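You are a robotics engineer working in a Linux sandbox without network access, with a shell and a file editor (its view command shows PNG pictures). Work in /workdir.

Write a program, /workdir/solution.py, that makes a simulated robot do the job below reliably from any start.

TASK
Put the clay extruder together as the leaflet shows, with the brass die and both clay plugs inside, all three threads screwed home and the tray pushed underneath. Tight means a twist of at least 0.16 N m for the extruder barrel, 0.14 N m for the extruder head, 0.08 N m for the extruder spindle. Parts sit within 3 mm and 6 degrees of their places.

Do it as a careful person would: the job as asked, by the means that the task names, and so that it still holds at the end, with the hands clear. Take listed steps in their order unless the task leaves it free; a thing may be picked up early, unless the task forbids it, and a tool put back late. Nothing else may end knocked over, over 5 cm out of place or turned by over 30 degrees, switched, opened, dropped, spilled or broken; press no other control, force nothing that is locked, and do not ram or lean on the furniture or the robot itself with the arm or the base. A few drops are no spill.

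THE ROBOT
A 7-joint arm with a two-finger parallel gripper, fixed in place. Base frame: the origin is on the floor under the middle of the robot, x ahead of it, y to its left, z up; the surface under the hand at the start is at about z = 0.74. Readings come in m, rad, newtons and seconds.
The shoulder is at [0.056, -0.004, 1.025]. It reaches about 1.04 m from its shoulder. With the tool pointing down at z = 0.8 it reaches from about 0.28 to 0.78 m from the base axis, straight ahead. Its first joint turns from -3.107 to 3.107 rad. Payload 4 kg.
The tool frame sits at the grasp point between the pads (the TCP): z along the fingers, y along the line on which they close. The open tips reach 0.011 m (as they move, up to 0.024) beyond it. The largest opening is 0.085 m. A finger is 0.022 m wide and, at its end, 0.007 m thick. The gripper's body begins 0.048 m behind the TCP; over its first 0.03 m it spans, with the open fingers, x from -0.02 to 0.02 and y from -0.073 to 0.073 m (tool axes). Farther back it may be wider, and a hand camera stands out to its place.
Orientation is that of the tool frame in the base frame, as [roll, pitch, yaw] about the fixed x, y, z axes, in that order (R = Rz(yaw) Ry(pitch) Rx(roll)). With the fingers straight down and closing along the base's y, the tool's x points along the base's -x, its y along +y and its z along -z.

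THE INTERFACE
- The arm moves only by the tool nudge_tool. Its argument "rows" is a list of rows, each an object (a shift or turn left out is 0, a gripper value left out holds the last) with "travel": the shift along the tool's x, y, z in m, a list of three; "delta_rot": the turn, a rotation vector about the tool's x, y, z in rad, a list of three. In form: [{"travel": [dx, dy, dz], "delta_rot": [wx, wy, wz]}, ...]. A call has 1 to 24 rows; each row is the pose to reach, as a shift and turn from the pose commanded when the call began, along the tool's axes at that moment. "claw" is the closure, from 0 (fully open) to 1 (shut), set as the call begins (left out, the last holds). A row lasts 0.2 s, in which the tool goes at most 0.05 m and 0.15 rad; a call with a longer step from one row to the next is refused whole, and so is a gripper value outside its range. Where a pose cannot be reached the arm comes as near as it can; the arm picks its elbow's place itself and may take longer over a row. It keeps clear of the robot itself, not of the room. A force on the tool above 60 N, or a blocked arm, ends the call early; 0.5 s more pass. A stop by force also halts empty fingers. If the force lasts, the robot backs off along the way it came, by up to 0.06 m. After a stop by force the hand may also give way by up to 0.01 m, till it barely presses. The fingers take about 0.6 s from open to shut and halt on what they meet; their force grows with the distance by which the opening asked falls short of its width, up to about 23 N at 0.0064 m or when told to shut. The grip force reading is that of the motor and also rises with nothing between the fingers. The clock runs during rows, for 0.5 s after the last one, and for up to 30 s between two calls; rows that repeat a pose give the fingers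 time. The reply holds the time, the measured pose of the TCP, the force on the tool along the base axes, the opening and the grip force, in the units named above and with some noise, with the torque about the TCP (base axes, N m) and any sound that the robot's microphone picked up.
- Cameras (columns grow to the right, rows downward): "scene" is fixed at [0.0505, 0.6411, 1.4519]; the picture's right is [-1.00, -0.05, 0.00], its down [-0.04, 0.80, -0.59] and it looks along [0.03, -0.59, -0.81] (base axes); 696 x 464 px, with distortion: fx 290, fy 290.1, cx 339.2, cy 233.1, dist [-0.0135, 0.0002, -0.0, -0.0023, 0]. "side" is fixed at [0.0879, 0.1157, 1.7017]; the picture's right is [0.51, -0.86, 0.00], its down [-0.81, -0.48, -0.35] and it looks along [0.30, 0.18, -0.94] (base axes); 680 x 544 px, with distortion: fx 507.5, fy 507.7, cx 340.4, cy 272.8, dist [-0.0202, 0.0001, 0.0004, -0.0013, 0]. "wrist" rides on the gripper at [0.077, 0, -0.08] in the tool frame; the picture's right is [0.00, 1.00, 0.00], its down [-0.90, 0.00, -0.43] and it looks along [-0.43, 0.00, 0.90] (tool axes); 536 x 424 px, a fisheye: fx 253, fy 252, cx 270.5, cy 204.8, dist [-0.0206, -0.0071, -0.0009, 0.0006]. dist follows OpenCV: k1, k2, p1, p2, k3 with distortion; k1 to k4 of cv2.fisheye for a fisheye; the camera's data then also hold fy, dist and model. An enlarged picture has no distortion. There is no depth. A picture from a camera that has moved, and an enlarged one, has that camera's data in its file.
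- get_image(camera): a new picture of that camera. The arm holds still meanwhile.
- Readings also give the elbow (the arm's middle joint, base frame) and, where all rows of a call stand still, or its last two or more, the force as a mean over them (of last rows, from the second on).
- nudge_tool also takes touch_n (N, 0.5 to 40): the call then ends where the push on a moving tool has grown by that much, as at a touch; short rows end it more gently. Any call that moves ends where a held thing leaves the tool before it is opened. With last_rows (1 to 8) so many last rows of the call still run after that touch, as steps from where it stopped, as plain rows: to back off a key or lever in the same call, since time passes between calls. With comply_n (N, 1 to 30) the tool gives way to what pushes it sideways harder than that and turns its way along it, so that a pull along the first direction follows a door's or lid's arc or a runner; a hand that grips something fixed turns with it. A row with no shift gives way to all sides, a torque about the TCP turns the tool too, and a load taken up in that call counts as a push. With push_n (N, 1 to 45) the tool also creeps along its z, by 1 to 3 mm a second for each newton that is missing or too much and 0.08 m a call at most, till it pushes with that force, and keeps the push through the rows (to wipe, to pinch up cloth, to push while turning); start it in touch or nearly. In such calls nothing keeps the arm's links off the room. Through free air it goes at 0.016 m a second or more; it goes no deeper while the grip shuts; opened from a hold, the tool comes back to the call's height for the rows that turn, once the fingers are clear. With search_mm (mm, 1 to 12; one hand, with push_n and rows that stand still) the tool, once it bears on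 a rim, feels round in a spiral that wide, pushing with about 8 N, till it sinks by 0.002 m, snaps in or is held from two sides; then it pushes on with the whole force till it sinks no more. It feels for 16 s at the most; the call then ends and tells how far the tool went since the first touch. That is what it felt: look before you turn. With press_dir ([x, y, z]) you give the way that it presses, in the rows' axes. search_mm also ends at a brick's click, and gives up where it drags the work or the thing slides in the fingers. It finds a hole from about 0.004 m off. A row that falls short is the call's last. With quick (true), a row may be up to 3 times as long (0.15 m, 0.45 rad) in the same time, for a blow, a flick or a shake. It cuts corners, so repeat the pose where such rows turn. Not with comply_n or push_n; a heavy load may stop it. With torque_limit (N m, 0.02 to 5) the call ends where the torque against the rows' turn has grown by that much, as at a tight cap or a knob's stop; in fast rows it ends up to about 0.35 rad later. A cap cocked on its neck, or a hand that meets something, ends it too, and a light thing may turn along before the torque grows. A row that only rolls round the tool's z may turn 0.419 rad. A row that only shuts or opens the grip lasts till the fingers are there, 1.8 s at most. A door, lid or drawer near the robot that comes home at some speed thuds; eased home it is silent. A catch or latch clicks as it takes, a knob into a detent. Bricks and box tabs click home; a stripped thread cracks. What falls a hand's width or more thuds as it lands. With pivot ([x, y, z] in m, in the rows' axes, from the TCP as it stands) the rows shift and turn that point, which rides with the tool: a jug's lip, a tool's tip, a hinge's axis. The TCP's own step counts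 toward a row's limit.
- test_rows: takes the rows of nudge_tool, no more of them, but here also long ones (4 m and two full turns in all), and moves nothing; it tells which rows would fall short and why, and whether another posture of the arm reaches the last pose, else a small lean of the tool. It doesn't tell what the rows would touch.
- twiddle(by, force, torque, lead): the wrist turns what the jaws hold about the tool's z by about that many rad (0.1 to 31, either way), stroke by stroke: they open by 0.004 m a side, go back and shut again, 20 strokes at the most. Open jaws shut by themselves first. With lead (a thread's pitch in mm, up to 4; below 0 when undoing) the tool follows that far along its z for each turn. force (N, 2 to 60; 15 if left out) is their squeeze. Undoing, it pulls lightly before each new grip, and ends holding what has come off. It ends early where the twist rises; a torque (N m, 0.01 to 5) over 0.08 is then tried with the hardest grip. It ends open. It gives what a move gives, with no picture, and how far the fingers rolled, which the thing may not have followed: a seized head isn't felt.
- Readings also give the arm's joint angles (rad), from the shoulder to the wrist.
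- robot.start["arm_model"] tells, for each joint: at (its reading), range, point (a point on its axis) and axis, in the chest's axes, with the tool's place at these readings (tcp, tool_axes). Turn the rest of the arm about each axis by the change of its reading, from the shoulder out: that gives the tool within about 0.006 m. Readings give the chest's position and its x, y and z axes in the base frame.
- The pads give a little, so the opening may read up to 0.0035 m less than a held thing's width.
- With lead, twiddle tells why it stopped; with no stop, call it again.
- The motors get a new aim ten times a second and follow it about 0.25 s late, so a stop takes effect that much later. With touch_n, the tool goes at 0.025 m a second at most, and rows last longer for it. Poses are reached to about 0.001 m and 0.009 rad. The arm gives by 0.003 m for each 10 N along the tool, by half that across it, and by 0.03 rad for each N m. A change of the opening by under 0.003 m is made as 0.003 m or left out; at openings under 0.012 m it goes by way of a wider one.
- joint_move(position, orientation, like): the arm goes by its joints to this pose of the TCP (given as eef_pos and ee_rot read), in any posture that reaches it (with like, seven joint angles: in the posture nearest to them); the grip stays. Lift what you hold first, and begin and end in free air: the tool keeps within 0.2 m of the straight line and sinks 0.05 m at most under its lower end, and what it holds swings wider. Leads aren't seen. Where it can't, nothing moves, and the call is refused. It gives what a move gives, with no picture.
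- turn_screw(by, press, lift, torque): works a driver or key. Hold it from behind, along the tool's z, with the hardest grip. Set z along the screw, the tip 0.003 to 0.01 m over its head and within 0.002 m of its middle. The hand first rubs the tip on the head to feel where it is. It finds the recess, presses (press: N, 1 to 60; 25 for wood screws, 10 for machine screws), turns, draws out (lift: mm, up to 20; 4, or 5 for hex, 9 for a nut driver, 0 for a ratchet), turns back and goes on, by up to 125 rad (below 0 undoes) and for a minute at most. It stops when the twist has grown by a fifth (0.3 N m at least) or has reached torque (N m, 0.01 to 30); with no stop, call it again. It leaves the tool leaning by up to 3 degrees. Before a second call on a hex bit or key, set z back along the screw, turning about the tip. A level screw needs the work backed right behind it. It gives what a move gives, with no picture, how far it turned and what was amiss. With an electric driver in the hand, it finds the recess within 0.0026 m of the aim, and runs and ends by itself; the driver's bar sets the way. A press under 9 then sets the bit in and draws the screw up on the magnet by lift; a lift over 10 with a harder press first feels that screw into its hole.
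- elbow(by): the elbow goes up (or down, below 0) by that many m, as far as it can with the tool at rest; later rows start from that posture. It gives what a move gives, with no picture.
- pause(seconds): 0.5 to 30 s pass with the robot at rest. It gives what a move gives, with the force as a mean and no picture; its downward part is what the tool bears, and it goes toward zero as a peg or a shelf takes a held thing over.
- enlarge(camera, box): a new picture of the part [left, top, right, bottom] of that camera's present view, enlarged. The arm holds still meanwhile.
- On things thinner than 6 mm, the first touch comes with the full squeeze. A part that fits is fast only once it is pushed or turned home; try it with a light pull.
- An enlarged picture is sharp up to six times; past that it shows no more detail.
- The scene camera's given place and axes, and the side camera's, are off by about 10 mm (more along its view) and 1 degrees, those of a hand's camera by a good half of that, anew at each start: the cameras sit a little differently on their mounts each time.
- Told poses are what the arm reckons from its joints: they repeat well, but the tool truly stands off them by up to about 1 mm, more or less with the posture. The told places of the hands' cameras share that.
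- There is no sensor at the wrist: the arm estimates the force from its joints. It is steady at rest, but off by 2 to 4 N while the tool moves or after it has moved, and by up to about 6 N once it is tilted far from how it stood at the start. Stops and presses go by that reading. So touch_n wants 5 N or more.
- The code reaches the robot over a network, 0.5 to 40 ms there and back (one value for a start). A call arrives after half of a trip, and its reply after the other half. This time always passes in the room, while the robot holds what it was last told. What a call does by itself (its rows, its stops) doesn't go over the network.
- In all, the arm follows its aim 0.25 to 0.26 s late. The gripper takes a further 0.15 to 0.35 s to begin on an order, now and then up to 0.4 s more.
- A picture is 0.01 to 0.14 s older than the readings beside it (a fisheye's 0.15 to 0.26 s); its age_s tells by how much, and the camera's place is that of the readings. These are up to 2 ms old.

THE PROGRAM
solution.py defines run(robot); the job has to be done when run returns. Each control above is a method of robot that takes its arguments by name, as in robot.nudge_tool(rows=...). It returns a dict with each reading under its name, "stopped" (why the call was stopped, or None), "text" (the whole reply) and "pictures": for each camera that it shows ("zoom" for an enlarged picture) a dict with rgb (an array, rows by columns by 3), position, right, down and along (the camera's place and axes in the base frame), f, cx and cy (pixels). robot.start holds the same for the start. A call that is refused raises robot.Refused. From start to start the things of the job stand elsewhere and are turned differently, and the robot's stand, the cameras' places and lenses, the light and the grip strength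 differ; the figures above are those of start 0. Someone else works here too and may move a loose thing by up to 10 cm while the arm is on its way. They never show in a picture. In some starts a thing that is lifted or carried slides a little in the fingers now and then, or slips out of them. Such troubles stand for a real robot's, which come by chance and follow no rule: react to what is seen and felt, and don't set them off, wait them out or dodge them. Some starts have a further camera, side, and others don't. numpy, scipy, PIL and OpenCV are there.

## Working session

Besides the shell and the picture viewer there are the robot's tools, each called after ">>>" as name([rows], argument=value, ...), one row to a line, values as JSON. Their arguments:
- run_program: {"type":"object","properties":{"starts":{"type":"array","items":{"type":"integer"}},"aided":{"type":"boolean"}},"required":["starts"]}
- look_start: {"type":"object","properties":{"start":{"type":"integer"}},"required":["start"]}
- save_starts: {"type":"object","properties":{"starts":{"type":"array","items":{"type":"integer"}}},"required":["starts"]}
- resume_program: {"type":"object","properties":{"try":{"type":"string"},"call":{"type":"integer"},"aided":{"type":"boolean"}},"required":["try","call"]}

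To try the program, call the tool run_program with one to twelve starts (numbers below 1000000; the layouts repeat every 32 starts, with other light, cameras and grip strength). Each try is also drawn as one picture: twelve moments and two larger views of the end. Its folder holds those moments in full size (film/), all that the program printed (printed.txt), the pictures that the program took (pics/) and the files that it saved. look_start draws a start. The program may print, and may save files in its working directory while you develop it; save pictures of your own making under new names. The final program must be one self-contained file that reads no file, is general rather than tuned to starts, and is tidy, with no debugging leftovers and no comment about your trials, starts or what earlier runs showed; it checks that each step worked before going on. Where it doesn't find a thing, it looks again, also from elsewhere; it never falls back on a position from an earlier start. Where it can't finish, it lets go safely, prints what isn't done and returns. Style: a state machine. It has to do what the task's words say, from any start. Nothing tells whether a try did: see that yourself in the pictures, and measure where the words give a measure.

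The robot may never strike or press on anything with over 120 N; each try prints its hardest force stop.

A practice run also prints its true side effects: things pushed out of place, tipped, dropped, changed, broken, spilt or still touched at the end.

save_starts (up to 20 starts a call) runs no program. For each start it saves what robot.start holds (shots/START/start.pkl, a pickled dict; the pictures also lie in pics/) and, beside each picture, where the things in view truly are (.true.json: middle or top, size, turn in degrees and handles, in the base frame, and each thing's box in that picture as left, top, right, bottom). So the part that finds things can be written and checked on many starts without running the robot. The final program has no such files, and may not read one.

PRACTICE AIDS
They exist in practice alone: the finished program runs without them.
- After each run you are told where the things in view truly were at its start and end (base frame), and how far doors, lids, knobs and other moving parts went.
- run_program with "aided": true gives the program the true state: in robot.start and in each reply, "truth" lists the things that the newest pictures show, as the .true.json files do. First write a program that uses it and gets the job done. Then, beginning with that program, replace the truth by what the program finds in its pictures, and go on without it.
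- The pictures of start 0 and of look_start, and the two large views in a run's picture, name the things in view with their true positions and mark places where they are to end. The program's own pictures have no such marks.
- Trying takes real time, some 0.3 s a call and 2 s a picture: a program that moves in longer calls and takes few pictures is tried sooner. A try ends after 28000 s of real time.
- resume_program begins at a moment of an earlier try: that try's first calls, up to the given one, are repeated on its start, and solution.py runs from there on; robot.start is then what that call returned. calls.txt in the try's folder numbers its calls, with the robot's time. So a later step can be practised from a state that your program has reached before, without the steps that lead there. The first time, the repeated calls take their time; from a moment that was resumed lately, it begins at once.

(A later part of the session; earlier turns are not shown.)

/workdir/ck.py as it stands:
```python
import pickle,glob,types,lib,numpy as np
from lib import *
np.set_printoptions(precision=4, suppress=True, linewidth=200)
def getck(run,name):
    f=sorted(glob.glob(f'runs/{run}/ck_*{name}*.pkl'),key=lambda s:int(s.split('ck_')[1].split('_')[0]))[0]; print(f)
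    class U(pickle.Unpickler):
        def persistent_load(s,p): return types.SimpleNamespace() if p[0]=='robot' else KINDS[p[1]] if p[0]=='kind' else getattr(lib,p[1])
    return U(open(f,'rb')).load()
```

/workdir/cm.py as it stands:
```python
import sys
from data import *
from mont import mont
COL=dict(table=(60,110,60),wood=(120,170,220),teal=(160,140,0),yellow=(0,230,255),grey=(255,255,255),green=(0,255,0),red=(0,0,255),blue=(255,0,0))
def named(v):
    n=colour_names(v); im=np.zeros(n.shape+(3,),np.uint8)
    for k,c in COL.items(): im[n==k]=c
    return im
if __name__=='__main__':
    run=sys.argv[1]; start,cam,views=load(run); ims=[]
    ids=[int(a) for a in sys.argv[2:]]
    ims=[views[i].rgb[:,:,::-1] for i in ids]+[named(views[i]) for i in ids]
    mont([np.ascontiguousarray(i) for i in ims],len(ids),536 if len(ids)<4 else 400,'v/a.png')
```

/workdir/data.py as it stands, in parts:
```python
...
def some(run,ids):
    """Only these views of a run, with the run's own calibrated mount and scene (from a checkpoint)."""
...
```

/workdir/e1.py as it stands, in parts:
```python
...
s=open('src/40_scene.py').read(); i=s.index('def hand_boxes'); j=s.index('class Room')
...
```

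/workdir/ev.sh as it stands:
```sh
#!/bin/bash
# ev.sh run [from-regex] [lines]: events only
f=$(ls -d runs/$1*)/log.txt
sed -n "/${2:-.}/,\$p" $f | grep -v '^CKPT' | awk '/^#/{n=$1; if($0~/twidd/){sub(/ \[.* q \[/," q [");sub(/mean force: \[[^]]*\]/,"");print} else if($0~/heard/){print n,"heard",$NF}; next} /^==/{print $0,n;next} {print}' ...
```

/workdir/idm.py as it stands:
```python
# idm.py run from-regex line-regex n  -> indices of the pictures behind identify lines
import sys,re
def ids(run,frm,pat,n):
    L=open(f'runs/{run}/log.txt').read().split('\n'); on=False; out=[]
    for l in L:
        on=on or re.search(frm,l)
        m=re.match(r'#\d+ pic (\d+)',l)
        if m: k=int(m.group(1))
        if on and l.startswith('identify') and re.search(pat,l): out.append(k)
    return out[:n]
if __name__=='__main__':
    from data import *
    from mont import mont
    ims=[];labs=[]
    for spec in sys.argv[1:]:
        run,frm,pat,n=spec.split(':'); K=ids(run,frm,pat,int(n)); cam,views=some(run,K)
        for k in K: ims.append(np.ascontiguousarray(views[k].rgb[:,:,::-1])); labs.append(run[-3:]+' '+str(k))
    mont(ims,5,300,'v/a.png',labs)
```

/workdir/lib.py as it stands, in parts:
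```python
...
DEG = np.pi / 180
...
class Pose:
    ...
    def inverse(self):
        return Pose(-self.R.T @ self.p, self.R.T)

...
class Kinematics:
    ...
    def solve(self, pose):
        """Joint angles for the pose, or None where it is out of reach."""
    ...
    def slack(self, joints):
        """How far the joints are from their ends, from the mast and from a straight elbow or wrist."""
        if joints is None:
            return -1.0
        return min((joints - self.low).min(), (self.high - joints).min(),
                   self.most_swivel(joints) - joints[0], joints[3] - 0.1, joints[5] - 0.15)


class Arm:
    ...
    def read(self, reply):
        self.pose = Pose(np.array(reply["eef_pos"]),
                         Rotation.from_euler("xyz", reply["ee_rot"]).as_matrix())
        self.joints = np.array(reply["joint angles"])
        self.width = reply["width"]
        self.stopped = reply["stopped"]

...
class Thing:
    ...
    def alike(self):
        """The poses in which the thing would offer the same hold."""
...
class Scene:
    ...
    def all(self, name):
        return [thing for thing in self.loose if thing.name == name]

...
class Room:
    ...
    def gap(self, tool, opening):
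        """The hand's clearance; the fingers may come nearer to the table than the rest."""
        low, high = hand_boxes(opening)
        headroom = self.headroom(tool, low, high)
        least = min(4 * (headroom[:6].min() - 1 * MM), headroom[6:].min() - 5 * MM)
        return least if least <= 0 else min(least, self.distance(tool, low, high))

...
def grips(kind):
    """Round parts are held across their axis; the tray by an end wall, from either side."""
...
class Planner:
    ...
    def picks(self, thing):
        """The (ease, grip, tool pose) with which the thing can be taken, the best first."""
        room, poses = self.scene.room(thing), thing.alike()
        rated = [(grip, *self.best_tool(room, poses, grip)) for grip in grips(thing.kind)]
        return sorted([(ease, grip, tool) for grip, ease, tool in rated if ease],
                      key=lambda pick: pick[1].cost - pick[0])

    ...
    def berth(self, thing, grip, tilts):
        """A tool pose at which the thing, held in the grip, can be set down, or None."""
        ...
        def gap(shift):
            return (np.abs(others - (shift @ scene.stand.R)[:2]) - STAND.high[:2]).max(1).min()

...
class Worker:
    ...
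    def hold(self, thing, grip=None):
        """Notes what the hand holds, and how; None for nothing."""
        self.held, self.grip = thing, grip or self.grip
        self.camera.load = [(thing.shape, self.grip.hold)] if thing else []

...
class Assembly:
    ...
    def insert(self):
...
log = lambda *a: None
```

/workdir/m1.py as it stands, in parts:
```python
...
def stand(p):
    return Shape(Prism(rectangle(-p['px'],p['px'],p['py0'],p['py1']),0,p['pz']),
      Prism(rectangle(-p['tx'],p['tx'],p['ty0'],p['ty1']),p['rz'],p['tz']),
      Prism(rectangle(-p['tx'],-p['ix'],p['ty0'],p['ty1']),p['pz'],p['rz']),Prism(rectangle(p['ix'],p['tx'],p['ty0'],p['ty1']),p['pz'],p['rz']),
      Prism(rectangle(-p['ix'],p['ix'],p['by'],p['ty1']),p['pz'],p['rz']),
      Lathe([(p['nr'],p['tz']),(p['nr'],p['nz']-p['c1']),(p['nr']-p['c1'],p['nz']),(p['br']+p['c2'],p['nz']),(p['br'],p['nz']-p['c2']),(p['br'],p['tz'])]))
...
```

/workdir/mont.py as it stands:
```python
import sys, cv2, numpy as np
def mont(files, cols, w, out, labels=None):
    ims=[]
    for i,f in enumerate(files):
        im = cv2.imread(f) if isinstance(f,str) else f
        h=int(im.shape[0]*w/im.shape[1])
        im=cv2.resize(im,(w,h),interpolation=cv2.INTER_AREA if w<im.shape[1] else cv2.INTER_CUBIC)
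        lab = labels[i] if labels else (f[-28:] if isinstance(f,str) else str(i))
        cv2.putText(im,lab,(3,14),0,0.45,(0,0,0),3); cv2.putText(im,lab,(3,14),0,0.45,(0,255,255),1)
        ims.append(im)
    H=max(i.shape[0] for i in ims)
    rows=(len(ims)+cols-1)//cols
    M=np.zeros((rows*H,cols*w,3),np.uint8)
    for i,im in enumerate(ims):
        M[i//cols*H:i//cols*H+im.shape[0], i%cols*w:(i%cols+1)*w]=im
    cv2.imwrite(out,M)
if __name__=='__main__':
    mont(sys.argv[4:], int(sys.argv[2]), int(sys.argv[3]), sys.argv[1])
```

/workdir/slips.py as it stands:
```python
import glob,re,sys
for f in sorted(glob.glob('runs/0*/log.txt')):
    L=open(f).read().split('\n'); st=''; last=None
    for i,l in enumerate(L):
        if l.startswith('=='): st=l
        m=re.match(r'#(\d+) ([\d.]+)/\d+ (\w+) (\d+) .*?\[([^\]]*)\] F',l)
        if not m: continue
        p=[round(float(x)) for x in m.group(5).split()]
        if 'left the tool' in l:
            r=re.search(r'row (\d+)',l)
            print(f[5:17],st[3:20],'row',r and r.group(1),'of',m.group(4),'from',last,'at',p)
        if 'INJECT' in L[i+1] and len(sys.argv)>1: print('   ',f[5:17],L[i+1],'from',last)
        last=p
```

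>>> run_program(starts=[377,378,381,383,387,388,389,390,391,392,393,394], aided=true)

```text
start 377: the program ran to its end; ended at 1648 s after 959 calls; force stops 0; side effects: none; picture: runs/027_start377/film.png
truly, at the start (base frame, m): clay extruder stand middle [0.545, 0.369, 0.772], turned -34.0 degrees; brass twig die middle [0.189, 0.43, 0.747], turned -60.0 degrees; grey clay plug middle [0.422, 0.497, 0.763], turned -25.0 degrees; grey clay plug middle [0.322, 0.524, 0.763], turned 130.0 degrees; extruder piston middle [0.478, 0.547, 0.764], turned 110.0 degrees; yellow catch tray middle [0.755, 0.124, 0.762], turned -47.0 degrees; extruder barrel middle [0.505, 0.125, 0.777], turned -72.0 degrees; extruder head middle [0.7, 0.226, 0.765], turned -29.0 degrees; extruder spindle middle [0.637, 0.191, 0.785], turned -47.0 degrees; blue ribbon die middle [0.198, 0.531, 0.759], turned -50.0 degrees; red star die middle [0.308, 0.401, 0.759], turned -50.0 degrees; die ware board middle [0.337, 0.537, 0.746], turned -50.0 degrees
truly, at the end (base frame, m): clay extruder stand middle [0.545, 0.369, 0.772], turned -34.0 degrees; brass twig die middle [0.546, 0.369, 0.807], turned -80.0 degrees; grey clay plug middle [0.545, 0.369, 0.825], turned -33.0 degrees; grey clay plug middle [0.546, 0.37, 0.848], turned 114.0 degrees; extruder piston middle [0.545, 0.369, 0.872], turned 106.0 degrees; yellow catch tray middle [0.755, 0.124, 0.762], turned -47.0 degrees; extruder barrel middle [0.545, 0.369, 0.838], turned -72.0 degrees; extruder head middle [0.545, 0.368, 0.897], turned 82.0 degrees; extruder spindle middle [0.637, 0.191, 0.785], turned -47.0 degrees; extruder ware board middle [0.685, 0.14, 0.761], turned -47.0 degrees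; red star die middle [0.308, 0.401, 0.759], turned -50.0 degrees
insert: the arm was stopped on its way: injected slip of die
insert: the arm was stopped on its way: injected slip of head
fetch: the head is not to be seen
fetch: the head is not to be seen
fetch: the head is not to be seen
fetch: the head is not to be seen
fetch: the head is not to be seen
fetch: the head is no longer where it was
fetch: the head is not to be seen
fetch: the head is not to be seen
fetch: the head is not to be seen
fetch: the head is not to be seen
Not done: head, spindle, tray

start 378: the program ran to its end; ended at 1595 s after 957 calls; force stops 0; side effects: none; picture: runs/027_start378/film.png
truly, at the start (base frame, m): clay extruder stand middle [0.464, 0.426, 0.772], turned -30.0 degrees; brass twig die middle [0.308, 0.671, 0.759], turned 147.0 degrees; grey clay plug middle [0.336, 0.349, 0.751], turned 19.0 degrees; grey clay plug middle [0.237, 0.612, 0.763], turned 125.0 degrees; extruder piston middle [0.432, 0.631, 0.764], turned -10.0 degrees; yellow catch tray middle [0.693, 0.195, 0.762], turned -46.0 degrees; extruder barrel middle [0.409, 0.347, 0.766], turned -98.0 degrees; extruder head middle [0.566, 0.07, 0.765], turned -166.0 degrees; extruder spindle middle [0.574, 0.261, 0.785], turned -46.0 degrees; red star die middle [0.211, 0.491, 0.759], turned -55.0 degrees; blue ribbon die middle [0.115, 0.631, 0.759], turned -55.0 degrees; die ware board middle [0.254, 0.624, 0.746], turned -55.0 degrees
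truly, at the end (base frame, m): clay extruder stand middle [0.464, 0.426, 0.772], turned -30.0 degrees; brass twig die middle [0.464, 0.426, 0.807], turned 123.0 degrees; grey clay plug middle [0.465, 0.425, 0.848], turned -92.0 degrees; grey clay plug middle [0.464, 0.426, 0.825], turned 99.0 degrees; extruder piston middle [0.459, 0.53, 0.753], turned 172.0 degrees; yellow catch tray middle [0.693, 0.195, 0.762], turned -46.0 degrees; extruder barrel middle [0.464, 0.426, 0.838], turned -16.0 degrees; extruder head middle [0.566, 0.07, 0.765], turned -166.0 degrees; extruder spindle middle [0.574, 0.261, 0.785], turned -46.0 degrees; extruder ware board middle [0.623, 0.211, 0.761], turned -46.0 degrees
insert: the arm was stopped on its way: injected slip of die
insert: the arm was stopped on its way: injected slip of plug
insert: the arm was stopped on its way: stopped in row 10: the held thing left the tool; the commanded pose is now the measured one
insert: the arm was stopped on its way: injected slip of piston
rearrange: the hand cannot get at the piston
rearrange: the hand cannot get at the piston
rearrange: the hand cannot get at the piston
rearrange: the hand cannot get at the piston
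rearrange: the hand cannot get at the piston
rearrange: the hand cannot get at the piston
rearrange: the hand cannot get at the piston
rearrange: the hand cannot get at the piston
rearrange: the hand cannot get at the piston
Not done: piston, head, spindle, tray

start 381: the program ran to its end; ended at 2848 s after 1224 calls; force stops 0; side effects: none; picture: runs/027_start381/film.png
truly, at the start (base frame, m): clay extruder stand middle [0.513, 0.372, 0.772], turned -45.0 degrees; brass twig die middle [0.318, 0.33, 0.747], turned 174.0 degrees; grey clay plug middle [0.441, 0.624, 0.763], turned -29.0 degrees; grey clay plug middle [0.302, 0.554, 0.763], turned 140.0 degrees; extruder piston middle [0.244, 0.566, 0.764], turned -53.0 degrees; yellow catch tray middle [0.76, 0.14, 0.762], turned -49.0 degrees; extruder barrel middle [0.702, 0.461, 0.765], turned -98.0 degrees; extruder head middle [0.655, -0.033, 0.762], turned -171.0 degrees; extruder spindle middle [0.644, 0.212, 0.785], turned -49.0 degrees; red star die middle [0.31, 0.431, 0.759], turned -40.0 degrees; blue ribbon die middle [0.179, 0.54, 0.759], turned -40.0 degrees; die ware board middle [0.315, 0.57, 0.746], turned -40.0 degrees
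truly, at the end (base frame, m): clay extruder stand middle [0.492, 0.287, 0.772], turned -31.0 degrees; brass twig die middle [0.492, 0.288, 0.807], turned 152.0 degrees; grey clay plug middle [0.665, 0.532, 0.759], turned -5.0 degrees; grey clay plug middle [0.491, 0.286, 0.825], turned 147.0 degrees; extruder piston middle [0.244, 0.566, 0.764], turned -53.0 degrees; yellow catch tray middle [0.76, 0.14, 0.762], turned -49.0 degrees; extruder barrel middle [0.492, 0.287, 0.838], turned 30.0 degrees; extruder head middle [0.655, -0.033, 0.762], turned -171.0 degrees; extruder spindle middle [0.644, 0.212, 0.785], turned -49.0 degrees; extruder ware board middle [0.69, 0.159, 0.761], turned -49.0 degrees
insert: the stand is not where it was
insert: the arm was stopped on its way: injected slip of plug
fetch: the plug is not to be seen
fetch: the plug is not to be seen
fetch: the plug is not to be seen
fetch: the plug is not to be seen
fetch: the plug is not to be seen
fetch: the plug is not to be seen
fetch: the plug is not to be seen
fetch: the plug is not to be seen
fetch: the plug is not to be seen
fetch: the plug is not to be seen
Not done: plug, piston, head, spindle, tray

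start 383: the program ran to its end; ended at 1041 s after 486 calls; force stops 0; side effects: none; picture: runs/027_start383/film.png
truly, at the start (base frame, m): clay extruder stand middle [0.498, 0.471, 0.772], turned -33.0 degrees; brass twig die middle [0.411, 0.682, 0.759], turned 23.0 degrees; grey clay plug middle [0.417, 0.592, 0.751], turned -92.0 degrees; grey clay plug middle [0.268, 0.654, 0.763], turned 139.0 degrees; extruder piston middle [0.27, 0.454, 0.76], turned -43.0 degrees; yellow catch tray middle [0.732, 0.241, 0.762], turned -42.0 degrees; extruder barrel middle [0.689, 0.132, 0.777], turned -56.0 degrees; extruder head middle [0.626, 0.07, 0.765], turned 72.0 degrees; extruder spindle middle [0.608, 0.298, 0.785], turned -42.0 degrees; red star die middle [0.273, 0.53, 0.759], turned -41.0 degrees; blue ribbon die middle [0.145, 0.642, 0.759], turned -41.0 degrees; die ware board middle [0.281, 0.669, 0.746], turned -41.0 degrees
truly, at the end (base frame, m): clay extruder stand middle [0.498, 0.471, 0.772], turned -33.0 degrees; brass twig die middle [0.498, 0.472, 0.807], turned -59.0 degrees; grey clay plug middle [0.498, 0.472, 0.825], turned 173.0 degrees; grey clay plug middle [0.496, 0.471, 0.848], turned 94.0 degrees; extruder piston middle [0.497, 0.471, 0.872], turned -125.0 degrees; yellow catch tray middle [0.485, 0.453, 0.761], turned -32.0 degrees; extruder barrel middle [0.498, 0.471, 0.838], turned -63.0 degrees; extruder head middle [0.498, 0.471, 0.885], turned -141.0 degrees; extruder spindle middle [0.498, 0.471, 0.918], turned -13.0 degrees; red star die middle [0.273, 0.53, 0.759], turned -41.0 degrees; extruder ware board middle [0.66, 0.252, 0.761], turned -42.0 degrees
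insert: the arm was stopped on its way: injected slip of die
fetch: the fingers did not close on the plug as they should
insert: the arm was stopped on its way: injected slip of piston
slide_tray: the arm was stopped on its way: injected slip of tray
The extruder is assembled.

start 387: the program ran to its end; ended at 1556 s after 723 calls; force stops 0; side effects: none; picture: runs/027_start387/film.png
truly, at the start (base frame, m): clay extruder stand middle [0.449, 0.373, 0.772], turned -54.0 degrees; brass twig die middle [0.231, 0.632, 0.759], turned 100.0 degrees; grey clay plug middle [0.416, 0.588, 0.763], turned 45.0 degrees; grey clay plug middle [0.231, 0.544, 0.763], turned 137.0 degrees; extruder piston middle [0.346, 0.31, 0.752], turned 135.0 degrees; yellow catch tray middle [0.698, 0.138, 0.762], turned -48.0 degrees; extruder barrel middle [0.54, 0.302, 0.766], turned 127.0 degrees; extruder head middle [0.401, 0.235, 0.753], turned 44.0 degrees; extruder spindle middle [0.581, 0.207, 0.785], turned -48.0 degrees; extruder ware board middle [0.628, 0.155, 0.761], turned -48.0 degrees
truly, at the end (base frame, m): clay extruder stand middle [0.449, 0.372, 0.772], turned -54.0 degrees; brass twig die middle [0.449, 0.372, 0.807], turned 62.0 degrees; grey clay plug middle [0.448, 0.373, 0.825], turned 23.0 degrees; grey clay plug middle [0.449, 0.371, 0.848], turned 80.0 degrees; extruder piston middle [0.449, 0.372, 0.872], turned 88.0 degrees; yellow catch tray middle [0.431, 0.358, 0.761], turned 126.0 degrees; extruder barrel middle [0.449, 0.372, 0.838], turned 117.0 degrees; extruder head middle [0.449, 0.372, 0.885], turned 63.0 degrees; extruder spindle middle [0.449, 0.372, 0.918], turned 36.0 degrees; red star die middle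 [0.232, 0.42, 0.759], turned -43.0 degrees; die ware board middle [0.244, 0.558, 0.746], turned -43.0 degrees
insert: the arm was stopped on its way: injected slip of plug
fetch: the fingers did not close on the plug as they should
insert: the arm was stopped on its way: injected slip of plug
insert: the arm was stopped on its way: injected slip of spindle
fetch: the spindle is not to be seen
fetch: the spindle is not to be seen
The extruder is assembled.

start 388: the program ran to its end; ended at 1241 s after 543 calls; force stops 0; side effects: none; picture: runs/027_start388/film.png
truly, at the start (base frame, m): clay extruder stand middle [0.478, 0.485, 0.772], turned -76.0 degrees; brass twig die middle [0.338, 0.56, 0.759], turned 179.0 degrees; grey clay plug middle [0.361, 0.339, 0.751], turned 81.0 degrees; grey clay plug middle [0.27, 0.638, 0.763], turned 133.0 degrees; extruder piston middle [0.155, 0.514, 0.752], turned -43.0 degrees; yellow catch tray middle [0.739, 0.244, 0.762], turned -45.0 degrees; extruder barrel middle [0.594, 0.485, 0.766], turned -45.0 degrees; extruder head middle [0.647, 0.103, 0.765], turned -44.0 degrees; extruder spindle middle [0.619, 0.308, 0.785], turned -45.0 degrees; red star die middle [0.262, 0.514, 0.759], turned -47.0 degrees; blue ribbon die middle [0.147, 0.639, 0.759], turned -47.0 degrees
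truly, at the end (base frame, m): clay extruder stand middle [0.478, 0.485, 0.772], turned -76.0 degrees; brass twig die middle [0.478, 0.484, 0.807], turned 171.0 degrees; grey clay plug middle [0.477, 0.485, 0.825], turned 73.0 degrees; grey clay plug middle [0.477, 0.485, 0.848], turned -136.0 degrees; extruder piston middle [0.478, 0.484, 0.872], turned 30.0 degrees; yellow catch tray middle [0.456, 0.479, 0.761], turned 104.0 degrees; extruder barrel middle [0.478, 0.485, 0.838], turned 85.0 degrees; extruder head middle [0.478, 0.485, 0.885], turned 61.0 degrees; extruder spindle middle [0.478, 0.485, 0.918], turned 2.0 degrees; red star die middle [0.262, 0.514, 0.759], turned -47.0 degrees
insert: the arm was stopped on its way: injected slip of die
insert: the arm was stopped on its way: injected slip of plug
insert: the arm was stopped on its way: injected slip of piston
The extruder is assembled.

start 389: the program ran to its end; ended at 2675 s after 1175 calls; force stops 0; side effects: ex barrel on the floor; picture: runs/027_start389/film.png
truly, at the start (base frame, m): clay extruder stand middle [0.476, 0.366, 0.772], turned -42.0 degrees; brass twig die middle [0.159, 0.595, 0.759], turned 109.0 degrees; grey clay plug middle [0.288, 0.598, 0.763], turned 169.0 degrees; grey clay plug middle [0.232, 0.531, 0.763], turned 136.0 degrees; extruder piston middle [0.19, 0.46, 0.764], turned -98.0 degrees; yellow catch tray middle [0.704, 0.138, 0.762], turned -45.0 degrees; extruder barrel middle [0.522, 0.157, 0.777], turned -14.0 degrees; extruder head middle [0.608, 0.4, 0.753], turned -61.0 degrees; extruder spindle middle [0.583, 0.202, 0.785], turned -45.0 degrees; extruder ware board middle [0.633, 0.152, 0.761], turned -45.0 degrees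; red star die middle [0.23, 0.408, 0.759], turned -44.0 degrees
truly, at the end (base frame, m): clay extruder stand middle [0.476, 0.366, 0.772], turned -42.0 degrees; brass twig die middle [0.477, 0.366, 0.807], turned 82.0 degrees; grey clay plug middle [0.288, 0.598, 0.763], turned 169.0 degrees; grey clay plug middle [0.232, 0.531, 0.763], turned 136.0 degrees; extruder piston middle [0.19, 0.46, 0.764], turned -98.0 degrees; yellow catch tray middle [0.704, 0.138, 0.762], turned -45.0 degrees; extruder barrel middle [0.324, -0.048, 0.026], turned -115.0 degrees; extruder head middle [0.608, 0.4, 0.753], turned -61.0 degrees; extruder spindle middle [0.583, 0.202, 0.785], turned -45.0 degrees; extruder ware board middle [0.633, 0.152, 0.761], turned -45.0 degrees
insert: the arm was stopped on its way: injected slip of barrel
fetch: the barrel is not to be seen
fetch: the barrel is not to be seen
fetch: the barrel is not to be seen
fetch: the barrel is not to be seen
fetch: the barrel is not to be seen
fetch: the barrel is not to be seen
fetch: the barrel is not to be seen
fetch: the barrel is not to be seen
fetch: the barrel is not to be seen
fetch: the barrel is not to be seen
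Not done: barrel, plug, plug, piston, head, spindle, tray

start 390: the program ran to its end; ended at 1476 s after 891 calls; force stops 0; side effects: ex head on the floor; picture: runs/027_start390/film.png
truly, at the start (base frame, m): clay extruder stand middle [0.493, 0.42, 0.772], turned -40.0 degrees; brass twig die middle [0.326, 0.649, 0.759], turned 168.0 degrees; grey clay plug middle [0.387, 0.591, 0.763], turned -5.0 degrees; grey clay plug middle [0.277, 0.568, 0.763], turned 131.0 degrees; extruder piston middle [0.417, 0.335, 0.752], turned 177.0 degrees; yellow catch tray middle [0.73, 0.164, 0.762], turned -45.0 degrees; extruder barrel middle [0.582, 0.353, 0.766], turned 134.0 degrees; extruder head middle [0.778, 0.266, 0.765], turned -58.0 degrees; extruder spindle middle [0.61, 0.227, 0.785], turned -45.0 degrees; extruder ware board middle [0.66, 0.177, 0.761], turned -45.0 degrees
truly, at the end (base frame, m): clay extruder stand middle [0.493, 0.42, 0.772], turned -40.0 degrees; brass twig die middle [0.494, 0.42, 0.807], turned 144.0 degrees; grey clay plug middle [0.493, 0.421, 0.848], turned 90.0 degrees; grey clay plug middle [0.493, 0.421, 0.825], turned 91.0 degrees; extruder piston middle [0.492, 0.42, 0.872], turned -147.0 degrees; yellow catch tray middle [0.73, 0.164, 0.762], turned -45.0 degrees; extruder barrel middle [0.493, 0.42, 0.838], turned 101.0 degrees; extruder head middle [0.373, -0.019, 0.013], turned 2.0 degrees; extruder spindle middle [0.61, 0.227, 0.785], turned -45.0 degrees; extruder ware board middle [0.66, 0.177, 0.761], turned -45.0 degrees
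insert: the arm was stopped on its way: injected slip of plug
insert: the arm was stopped on its way: injected slip of head
fetch: the head is not to be seen
fetch: the head is not to be seen
fetch: the head is not to be seen
fetch: the head is not to be seen
fetch: the head is not to be seen
fetch: the head is not to be seen
fetch: the head is not to be seen
fetch: the head is not to be seen
fetch: the head is not to be seen
fetch: the head is not to be seen
Not done: head, spindle, tray

start 391: the program ran to its end; ended at 906 s after 500 calls; force stops 0; side effects: none; picture: runs/027_start391/film.png
truly, at the start (base frame, m): clay extruder stand middle [0.439, 0.376, 0.772], turned -49.0 degrees; brass twig die middle [0.323, 0.575, 0.759], turned -172.0 degrees; grey clay plug middle [0.48, 0.511, 0.751], turned 161.0 degrees; grey clay plug middle [0.226, 0.54, 0.763], turned 131.0 degrees; extruder piston middle [0.338, 0.301, 0.752], turned 169.0 degrees; yellow catch tray middle [0.704, 0.133, 0.762], turned -48.0 degrees; extruder barrel middle [0.727, 0.298, 0.773], turned 42.0 degrees; extruder head middle [0.493, 0.22, 0.762], turned 8.0 degrees; extruder spindle middle [0.588, 0.203, 0.785], turned -48.0 degrees; extruder ware board middle [0.635, 0.151, 0.761], turned -48.0 degrees
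truly, at the end (base frame, m): clay extruder stand middle [0.439, 0.376, 0.772], turned -49.0 degrees; brass twig die middle [0.389, 0.464, 0.747], turned -88.0 degrees; grey clay plug middle [0.48, 0.511, 0.751], turned 161.0 degrees; grey clay plug middle [0.226, 0.54, 0.763], turned 131.0 degrees; extruder piston middle [0.338, 0.301, 0.752], turned 169.0 degrees; yellow catch tray middle [0.704, 0.133, 0.762], turned -48.0 degrees; extruder barrel middle [0.727, 0.298, 0.773], turned 42.0 degrees; extruder head middle [0.493, 0.22, 0.762], turned 8.0 degrees; extruder spindle middle [0.588, 0.203, 0.785], turned -48.0 degrees; extruder ware board middle [0.635, 0.151, 0.761], turned -48.0 degrees
insert: the arm was stopped on its way: injected slip of die
rearrange: the hand cannot get at the die
rearrange: the hand cannot get at the die
rearrange: the hand cannot get at the die
rearrange: the hand cannot get at the die
rearrange: the hand cannot get at the die
rearrange: the hand cannot get at the die
rearrange: the hand cannot get at the die
rearrange: the hand cannot get at the die
rearrange: the hand cannot get at the die
Not done: die, barrel, plug, plug, piston, head, spindle, tray

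start 392: the program ran to its end; ended at 991 s after 465 calls; force stops 0; side effects: none; picture: runs/027_start392/film.png
truly, at the start (base frame, m): clay extruder stand middle [0.372, 0.426, 0.772], turned -65.0 degrees; brass twig die middle [0.322, 0.57, 0.759], turned -84.0 degrees; grey clay plug middle [0.134, 0.503, 0.763], turned -126.0 degrees; grey clay plug middle [0.123, 0.57, 0.763], turned 129.0 degrees; extruder piston middle [0.251, 0.618, 0.764], turned -108.0 degrees; yellow catch tray middle [0.587, 0.163, 0.762], turned -45.0 degrees; extruder barrel middle [0.463, 0.043, 0.777], turned 169.0 degrees; extruder head middle [0.283, 0.18, 0.753], turned 3.0 degrees; extruder spindle middle [0.467, 0.226, 0.785], turned -45.0 degrees; extruder ware board middle [0.516, 0.177, 0.761], turned -45.0 degrees
truly, at the end (base frame, m): clay extruder stand middle [0.372, 0.426, 0.772], turned -65.0 degrees; brass twig die middle [0.373, 0.426, 0.807], turned -93.0 degrees; grey clay plug middle [0.372, 0.425, 0.825], turned -143.0 degrees; grey clay plug middle [0.373, 0.426, 0.848], turned 105.0 degrees; extruder piston middle [0.373, 0.426, 0.872], turned -139.0 degrees; yellow catch tray middle [0.352, 0.417, 0.761], turned 116.0 degrees; extruder barrel middle [0.372, 0.426, 0.838], turned 7.0 degrees; extruder head middle [0.372, 0.426, 0.885], turned 88.0 degrees; extruder spindle middle [0.372, 0.426, 0.918], turned 41.0 degrees; red star die middle [0.106, 0.447, 0.759], turned -51.0 degrees; extruder ware board middle [0.516, 0.177, 0.761], turned -45.0 degrees; extruder leaflet middle [0.545, 0.615, 0.873], turned -42.0 degrees
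insert: the arm was stopped on its way: injected slip of barrel
fetch: the fingers did not close on the plug as they should
insert: the arm was stopped on its way: injected slip of piston
slide_tray: the arm was stopped on its way: injected slip of tray
The extruder is assembled.

start 393: the program ran to its end; ended at 998 s after 461 calls; force stops 0; side effects: none; picture: runs/027_start393/film.png
truly, at the start (base frame, m): clay extruder stand middle [0.499, 0.412, 0.772], turned -42.0 degrees; brass twig die middle [0.321, 0.494, 0.759], turned 95.0 degrees; grey clay plug middle [0.588, 0.469, 0.751], turned 54.0 degrees; grey clay plug middle [0.256, 0.577, 0.763], turned 126.0 degrees; extruder piston middle [0.224, 0.629, 0.764], turned 39.0 degrees; yellow catch tray middle [0.73, 0.172, 0.762], turned -51.0 degrees; extruder barrel middle [0.815, 0.134, 0.773], turned -57.0 degrees; extruder head middle [0.446, 0.285, 0.753], turned 113.0 degrees; extruder spindle middle [0.618, 0.248, 0.785], turned -51.0 degrees
truly, at the end (base frame, m): clay extruder stand middle [0.499, 0.412, 0.772], turned -42.0 degrees; brass twig die middle [0.5, 0.411, 0.807], turned 83.0 degrees; grey clay plug middle [0.5, 0.411, 0.848], turned 59.0 degrees; grey clay plug middle [0.499, 0.412, 0.825], turned 81.0 degrees; extruder piston middle [0.499, 0.412, 0.872], turned 87.0 degrees; yellow catch tray middle [0.484, 0.395, 0.761], turned 139.0 degrees; extruder barrel middle [0.499, 0.412, 0.838], turned -88.0 degrees; extruder head middle [0.499, 0.412, 0.885], turned 172.0 degrees; extruder spindle middle [0.499, 0.412, 0.918], turned 78.0 degrees; red star die middle [0.233, 0.455, 0.759], turned -54.0 degrees
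insert: the arm was stopped on its way: injected slip of barrel
insert: the arm was stopped on its way: injected slip of piston
insert: the arm was stopped on its way: injected slip of spindle
The extruder is assembled.

start 394: the program ran to its end; ended at 932 s after 412 calls; force stops 0; side effects: none; picture: runs/027_start394/film.png
truly, at the start (base frame, m): clay extruder stand middle [0.463, 0.451, 0.772], turned -32.0 degrees; brass twig die middle [0.281, 0.437, 0.747], turned -165.0 degrees; grey clay plug middle [0.327, 0.325, 0.751], turned 27.0 degrees; grey clay plug middle [0.231, 0.614, 0.763], turned 138.0 degrees; extruder piston middle [0.279, 0.656, 0.764], turned 102.0 degrees; yellow catch tray middle [0.704, 0.209, 0.762], turned -45.0 degrees; extruder barrel middle [0.635, 0.106, 0.777], turned 93.0 degrees; extruder head middle [0.676, 0.33, 0.765], turned 160.0 degrees; extruder spindle middle [0.583, 0.272, 0.785], turned -45.0 degrees; red star die middle [0.234, 0.49, 0.759], turned -42.0 degrees; extruder ware board middle [0.633, 0.223, 0.761], turned -45.0 degrees; die ware board middle [0.245, 0.629, 0.746], turned -42.0 degrees; blue ribbon die middle [0.108, 0.605, 0.759], turned -42.0 degrees
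truly, at the end (base frame, m): clay extruder stand middle [0.462, 0.451, 0.772], turned -32.0 degrees; brass twig die middle [0.463, 0.451, 0.807], turned 103.0 degrees; grey clay plug middle [0.462, 0.45, 0.848], turned 33.0 degrees; grey clay plug middle [0.461, 0.451, 0.825], turned 11.0 degrees; extruder piston middle [0.462, 0.451, 0.872], turned 59.0 degrees; yellow catch tray middle [0.451, 0.433, 0.761], turned 148.0 degrees; extruder barrel middle [0.462, 0.451, 0.838], turned 16.0 degrees; extruder head middle [0.462, 0.451, 0.885], turned -101.0 degrees; extruder spindle middle [0.462, 0.451, 0.918], turned 27.0 degrees; red star die middle [0.234, 0.49, 0.759], turned -42.0 degrees; extruder ware board middle [0.633, 0.223, 0.761], turned -45.0 degrees
insert: the arm was stopped on its way: injected slip of barrel
insert: the arm was stopped on its way: injected slip of plug
slide_tray: the arm was stopped on its way: injected slip of tray
The extruder is assembled.
```

```bash
cd /workdir
python3 slips.py 1 | grep '027_start\(377\|381\|389\|390\|378\|391\)'; ./ev.sh 027_start378 'INJECT piston' 24 | grep 'green' | cut -c1-150; ./ev.sh 027_start391 'INJECT die' 24 | grep 'yellow' | cut -c1-150; ./ev.sh 027_start381 'INJECT plug' 60 | grep 'grey' | cut -c1-150 | head -14; ./ev.sh 027_start377 'INJECT head' 24 | grep 'check\|sight\|red' | cut -c1-150; ./ev.sh 027_start387 'INJECT spindle' 200 | grep 'grey' | cut -c1-150 | head -12
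python3 idm.py '027_start378:INJECT piston:green:1' '027_start391:INJECT die:yellow .0.3:1' '027_start381:INJECT plug:grey .0.6[5-9]. 0.5:2' '027_start377:INJECT head:red .0.5:3' '027_start387:INJECT spindle:grey:3'
```

```text
    027_start377 INJECT die 8 17 [372. 445. 836.] from [189, 432, 811]
    027_start377 INJECT head 15 18 [581. 340. 937.] from [699, 226, 816]
    027_start378 INJECT die 3 15 [360. 624. 819.] from [311, 672, 819]
    027_start378 INJECT plug 1 12 [336. 349. 839.] from [337, 348, 816]
027_start378 INSERT plug row 10 of 24 from [403, 348, 816] at [416, 368, 940]
    027_start378 INJECT piston 4 15 [448. 539. 831.] from [434, 629, 830]
    027_start381 INJECT plug 14 20 [473. 397. 938.] from [441, 623, 830]
    027_start389 INJECT barrel 31 51 [442. 161. 843.] from [433, 174, 820]
    027_start390 INJECT plug 2 14 [415. 551. 830.] from [389, 591, 830]
    027_start390 INJECT head 9 20 [595. 364. 810.] from [776, 262, 812]
    027_start391 INJECT die 7 13 [383. 471. 860.] from [322, 575, 823]
identify green [0.456 0.534] [('piston', (0.79), 73)] T 125 [0.459 0.529 0.754]
identify green [0.210 0.807] [('piston', (0.05), -41)] T 180 [0.198 0.807 0.752 ]
identify green [0.261 0.830] [('piston', (0.06), -36)] T 180 [0.268 0.818 0.752 ]
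identify green [0.408 0.709] [('piston', (0.15), -27)] T 113 [0.411 0.696 0.756]
identify green [0.456 0.702] [('piston', (0.06), -36)] T 180 [0.445 0.698 0.752 ]
identify green [0.396 0.799] [('piston', (0.07), -44)] T 110 [0.383 0.791 0.755]
identify green [0.535 0.580] [('piston', (0.05), -37)] T 180 [0.528 0.568 0.752 ]
identify yellow [0.386 0.469] [('tray', (0.23), -68), ('die', (0.68), 53)] T 179 [0.387 0.463 0.745]
identify yellow [0.709 0.130] [('tray', (0.68), 120), ('die', (0.13), -41)] T 1 [0.704 0.132 0.761]
identify grey [0.646 0.228 ] [('barrel', (0.21), -30), ('spindle', (0.53), 38), ('plug', (0.18), -18)] T 1 [0.643 0.211 0.785]
identify grey [0.465 0.350] [('barrel', (0.37), -24), ('spindle', (0.2), -11), ('plug', (0.13), -20)] T 89 [0.489 0.321 0.769]
identify grey [0.463 0.301] [('barrel', (0.34), -2), ('spindle', (0.33), 2), ('plug', (0.36), 2)] T 89 [0.480 0.287 0.769]
identify grey [0.524 0.238] [('barrel', (0.26), -12), ('spindle', (0.38), 0), ('plug', (0.33), -10)] T 73 [0.521 0.242 0.765]
identify grey [0.562 0.138 ] [('barrel', (0.36), -28), ('spindle', (0.08), -43), ('plug', (0.07), -31)] T 88 [0.543 0.149 0.783]
identify grey [0.605 0.051] [('barrel', (0.18), -32), ('spindle', (0.41), -18), ('plug', (0.33), -11)] T 63 [0.598 0.055 0.771]
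identify grey [0.672 0.024] [('barrel', (0.17), -38), ('spindle', (0.12), -33), ('plug', (0.09), -30)] T 0 [0.656 0.023 0.763]
identify grey [0.523 0.330] [('barrel', (0.22), -21), ('spindle', (0.24), -13), ('plug', (0.36), 10)] T 74 [0.533 0.334 0.768]
identify grey [0.488 0.320] [('barrel', (0.32), -11), ('spindle', (0.14), -17), ('plug', (0.38), 8)] T 74 [0.5 0.324 0.769 ]
identify grey [0.227 0.459] [('barrel', (0.19), -35), ('spindle', (0.38), -24), ('plug', (0.31), -14)] T 75 [0.224 0.458 0.771 ]
identify grey [0.516 0.148] [('barrel', (0.38), -24), ('spindle', (0.41), -17), ('plug', (0.19), -11)] T 62 [0.509 0.151 0.771]
identify grey [0.366 0.516] [('barrel', (0.1), -57), ('spindle', (0.08), -45), ('plug', (0.1), -27)] T 75 [0.352 0.512 0.771]
identify grey [0.390 0.492] [('barrel', (0.17), -39), ('spindle', (0.18), -28), ('plug', (0.09), -26)] T 76 [0.391 0.486 0.771 ]
identify grey [0.565 0.077] [('barrel', (0.18), -34), ('spindle', (0.42), -18), ('plug', (0.2), -12)] T 63 [0.569 0.082 0.771]
sight barrel 0.66 32 [-0.6 0.5 -0.1]
check head 0.09 -60 foot 139.75 seat 132 tilt 0.3 [0. 0.2] least 0.33
sight barrel 0.63 27 [-0. -1.2 -0.1]
check head 0.09 -61 foot 134.81 seat 132 tilt 0.2 [0.3 0. ] least 0.33
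identify red [0.306 0.401] [('head', (0.19), -40), ('other die', (0.68), 52)] T 0 [0.308 0.401 0.757]
identify red [0.779 0.252] [('head', (0.55), 43), ('other die', (0.42), 14)] T 180 [0.766 0.251 0.765]
identify grey [0.528 0.396] [('barrel', (0.25), -32), ('spindle', (0.24), -16), ('plug', (0.24), -5)] T 91 [0.529 0.398 0.758]
identify grey [0.529 0.402 ] [('barrel', (0.26), -31), ('spindle', (0.25), -11), ('plug', (0.22), -6)] T 89 [0.527 0.399 0.762 ]
identify grey [0.528 0.393] [('barrel', (0.31), -33), ('spindle', (0.21), -17), ('plug', (0.21), -14)] T 30 [0.526 0.397 0.762]
identify grey [0.528 0.398] [('barrel', (0.27), -31), ('spindle', (0.26), -9), ('plug', (0.25), -8)] T 89 [0.532 0.392 0.763]
identify grey [ 0.952 -0.159 ] [('barrel', (0.06), -70), ('spindle', (0.07), -54), ('plug', (0.07), -42)] T 31 [ 0.945 -0.165 0.757]
identify grey [0.509 0.364] [('barrel', (0.32), -15), ('spindle', (0.15), -26), ('plug', (0.22), -14)] T 35 [0.526 0.355 0.768]
identify grey [ 0.963 -0.117] [('barrel', (0.05), -70), ('spindle', (0.05), -52), ('plug', (0.07), -31)] T 75 [ 0.956 -0.104 0.759]
identify grey [0.525 0.393] [('barrel', (0.21), -28), ('spindle', (0.22), -21), ('plug', (0.16), -16)] T 19 [0.523 0.397 0.757]
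identify grey [0.530 0.396] [('barrel', (0.2), -29), ('spindle', (0.19), -25), ('plug', (0.18), -17)] T 26 [0.524 0.397 0.757]
identify grey [0.527 0.397] [('barrel', (0.2), -30), ('spindle', (0.24), -21), ('plug', (0.26), -20)] T 27 [0.524 0.396 0.757]
identify grey [0.525 0.391] [('barrel', (0.25), -30), ('spindle', (0.22), -24), ('plug', (0.23), -15)] T 19 [0.524 0.398 0.759 ]
identify grey [0.543 0.740] [('barrel', (0.36), -19), ('spindle', (0.43), -16), ('plug', (0.29), -7)] T 89 [0.544 0.735 0.757 ]
```

View /workdir/v/a.png

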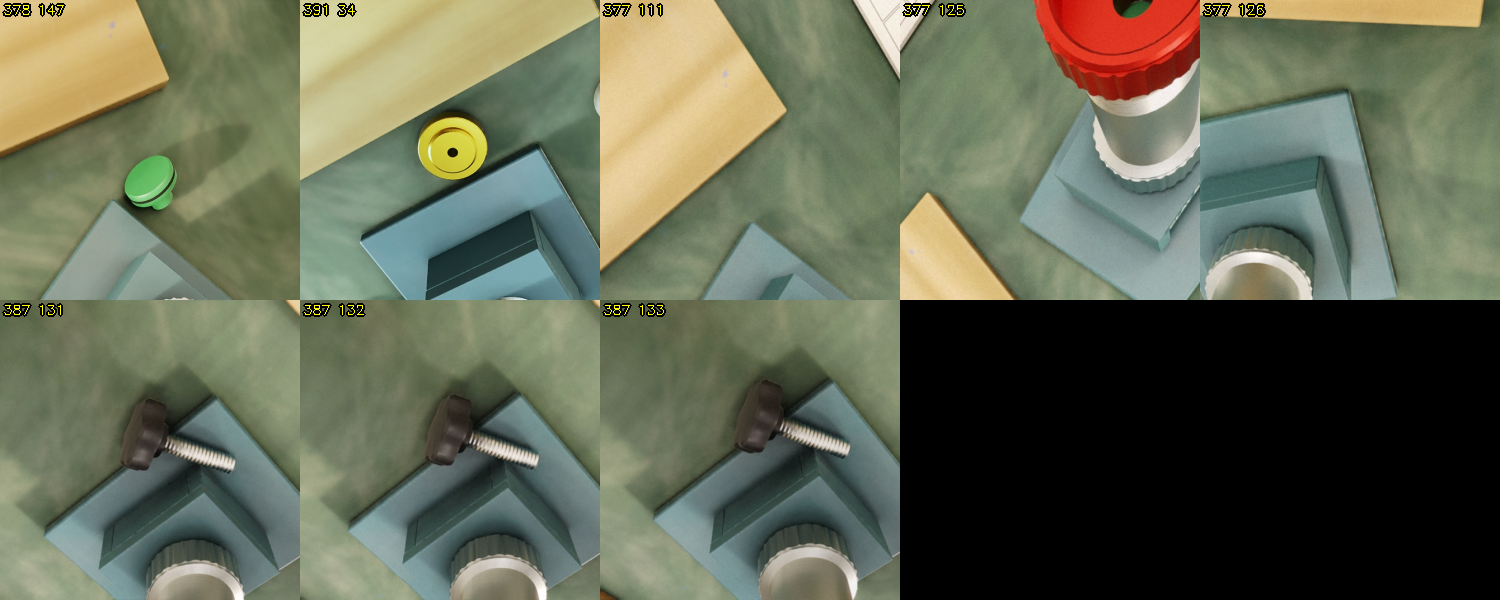

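```bash
cd /workdir && cat > t1.py <<'E'
from ck import *
import glob
for run,name in (('027_start378','piston'),('027_start391','die')):
    f=sorted(int(s.split('ck_')[1].split('_')[0]) for s in glob.glob(f'runs/{run}/ck_*FETCH_{name}*'))[1]
    A=getck(run,f'{f}_FETCH_{name}')
    sc,pl=A.scene,A.planner
    t=sc.all(name)[0]; print(t.centre,t.tilt/DEG,t.pose.z,'stand',sc.stand.p)
    P=pl.picks(t); print([(round(e,2),round(g.lean/DEG),round(g.width*1000)) for e,g,_ in P])
    for e,g,tool in P:
        print(round(g.lean/DEG),[ (tl,pl.berth(t,g,[tl]) is not None) for tl in (0,25,50,90,125,180)])
    room=sc.room(t)
    for g in grips(t.kind):
        b=max(((min(room.gap(p@g.hold.inverse(),g.opening),room.gap(p@g.hold.inverse(),g.width)),pl.kinematics.slack(pl.kinematics.solve(p@g.hold.inverse()))) for p in t.alike()),key=lambda e:min(e[0]*100,e[1]*4))
        if b[0]>-0.03: print('  ',round(g.lean/DEG),round(g.width*1000),'gap %.1f slack %.2f'%(b[0]*1000,b[1]))
E
python3 t1.py; python3 - <<'E'
import sys; sys.path.insert(0,'/workdir')
from data import *
from cm import named
from mont import mont
import re
L=open('/workdir/runs/027_start381/log.txt').read().split('\n'); i=[k for k,l in enumerate(L) if 'INJECT' in l][0]
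W=[int(re.match(r'#\d+ pic (\d+)',l).group(1)) for l in L[i:] if re.match(r'#\d+ pic',l) and 'box' not in l][:4]
cam,V=some('027_start381',W)
mont([np.ascontiguousarray(x[:212,100:436]) for x in [V[W[1]].rgb[:,:,::-1],V[W[2]].rgb[:,:,::-1],named(V[W[1]]),named(V[W[2]])]],2,504,'/workdir/v/a.png')
E
```

```text
runs/027_start378/ck_458_FETCH_piston.pkl
[0.4598 0.5298 0.7542] 124.8118553936551 [ 0.717  -0.3999 -0.5709] stand [0.4645 0.4256 0.74  ]
[]
   90 35 gap -22.7 slack 0.42
   90 35 gap -22.7 slack 0.42
   110 35 gap -13.5 slack 0.69
   110 35 gap -13.5 slack 0.69
   135 35 gap 3.2 slack 0.33
   135 35 gap 3.2 slack 0.33
   160 35 gap -6.5 slack 0.58
   160 35 gap -6.5 slack 0.58
runs/027_start391/ck_99_FETCH_die.pkl
[0.3879 0.4639 0.7453] 179.42302244322786 [-0.0072  0.007  -0.9999] stand [0.4391 0.3758 0.74  ]
[]
   135 41 gap -5.1 slack 0.51
   135 41 gap 0.4 slack 0.51
```

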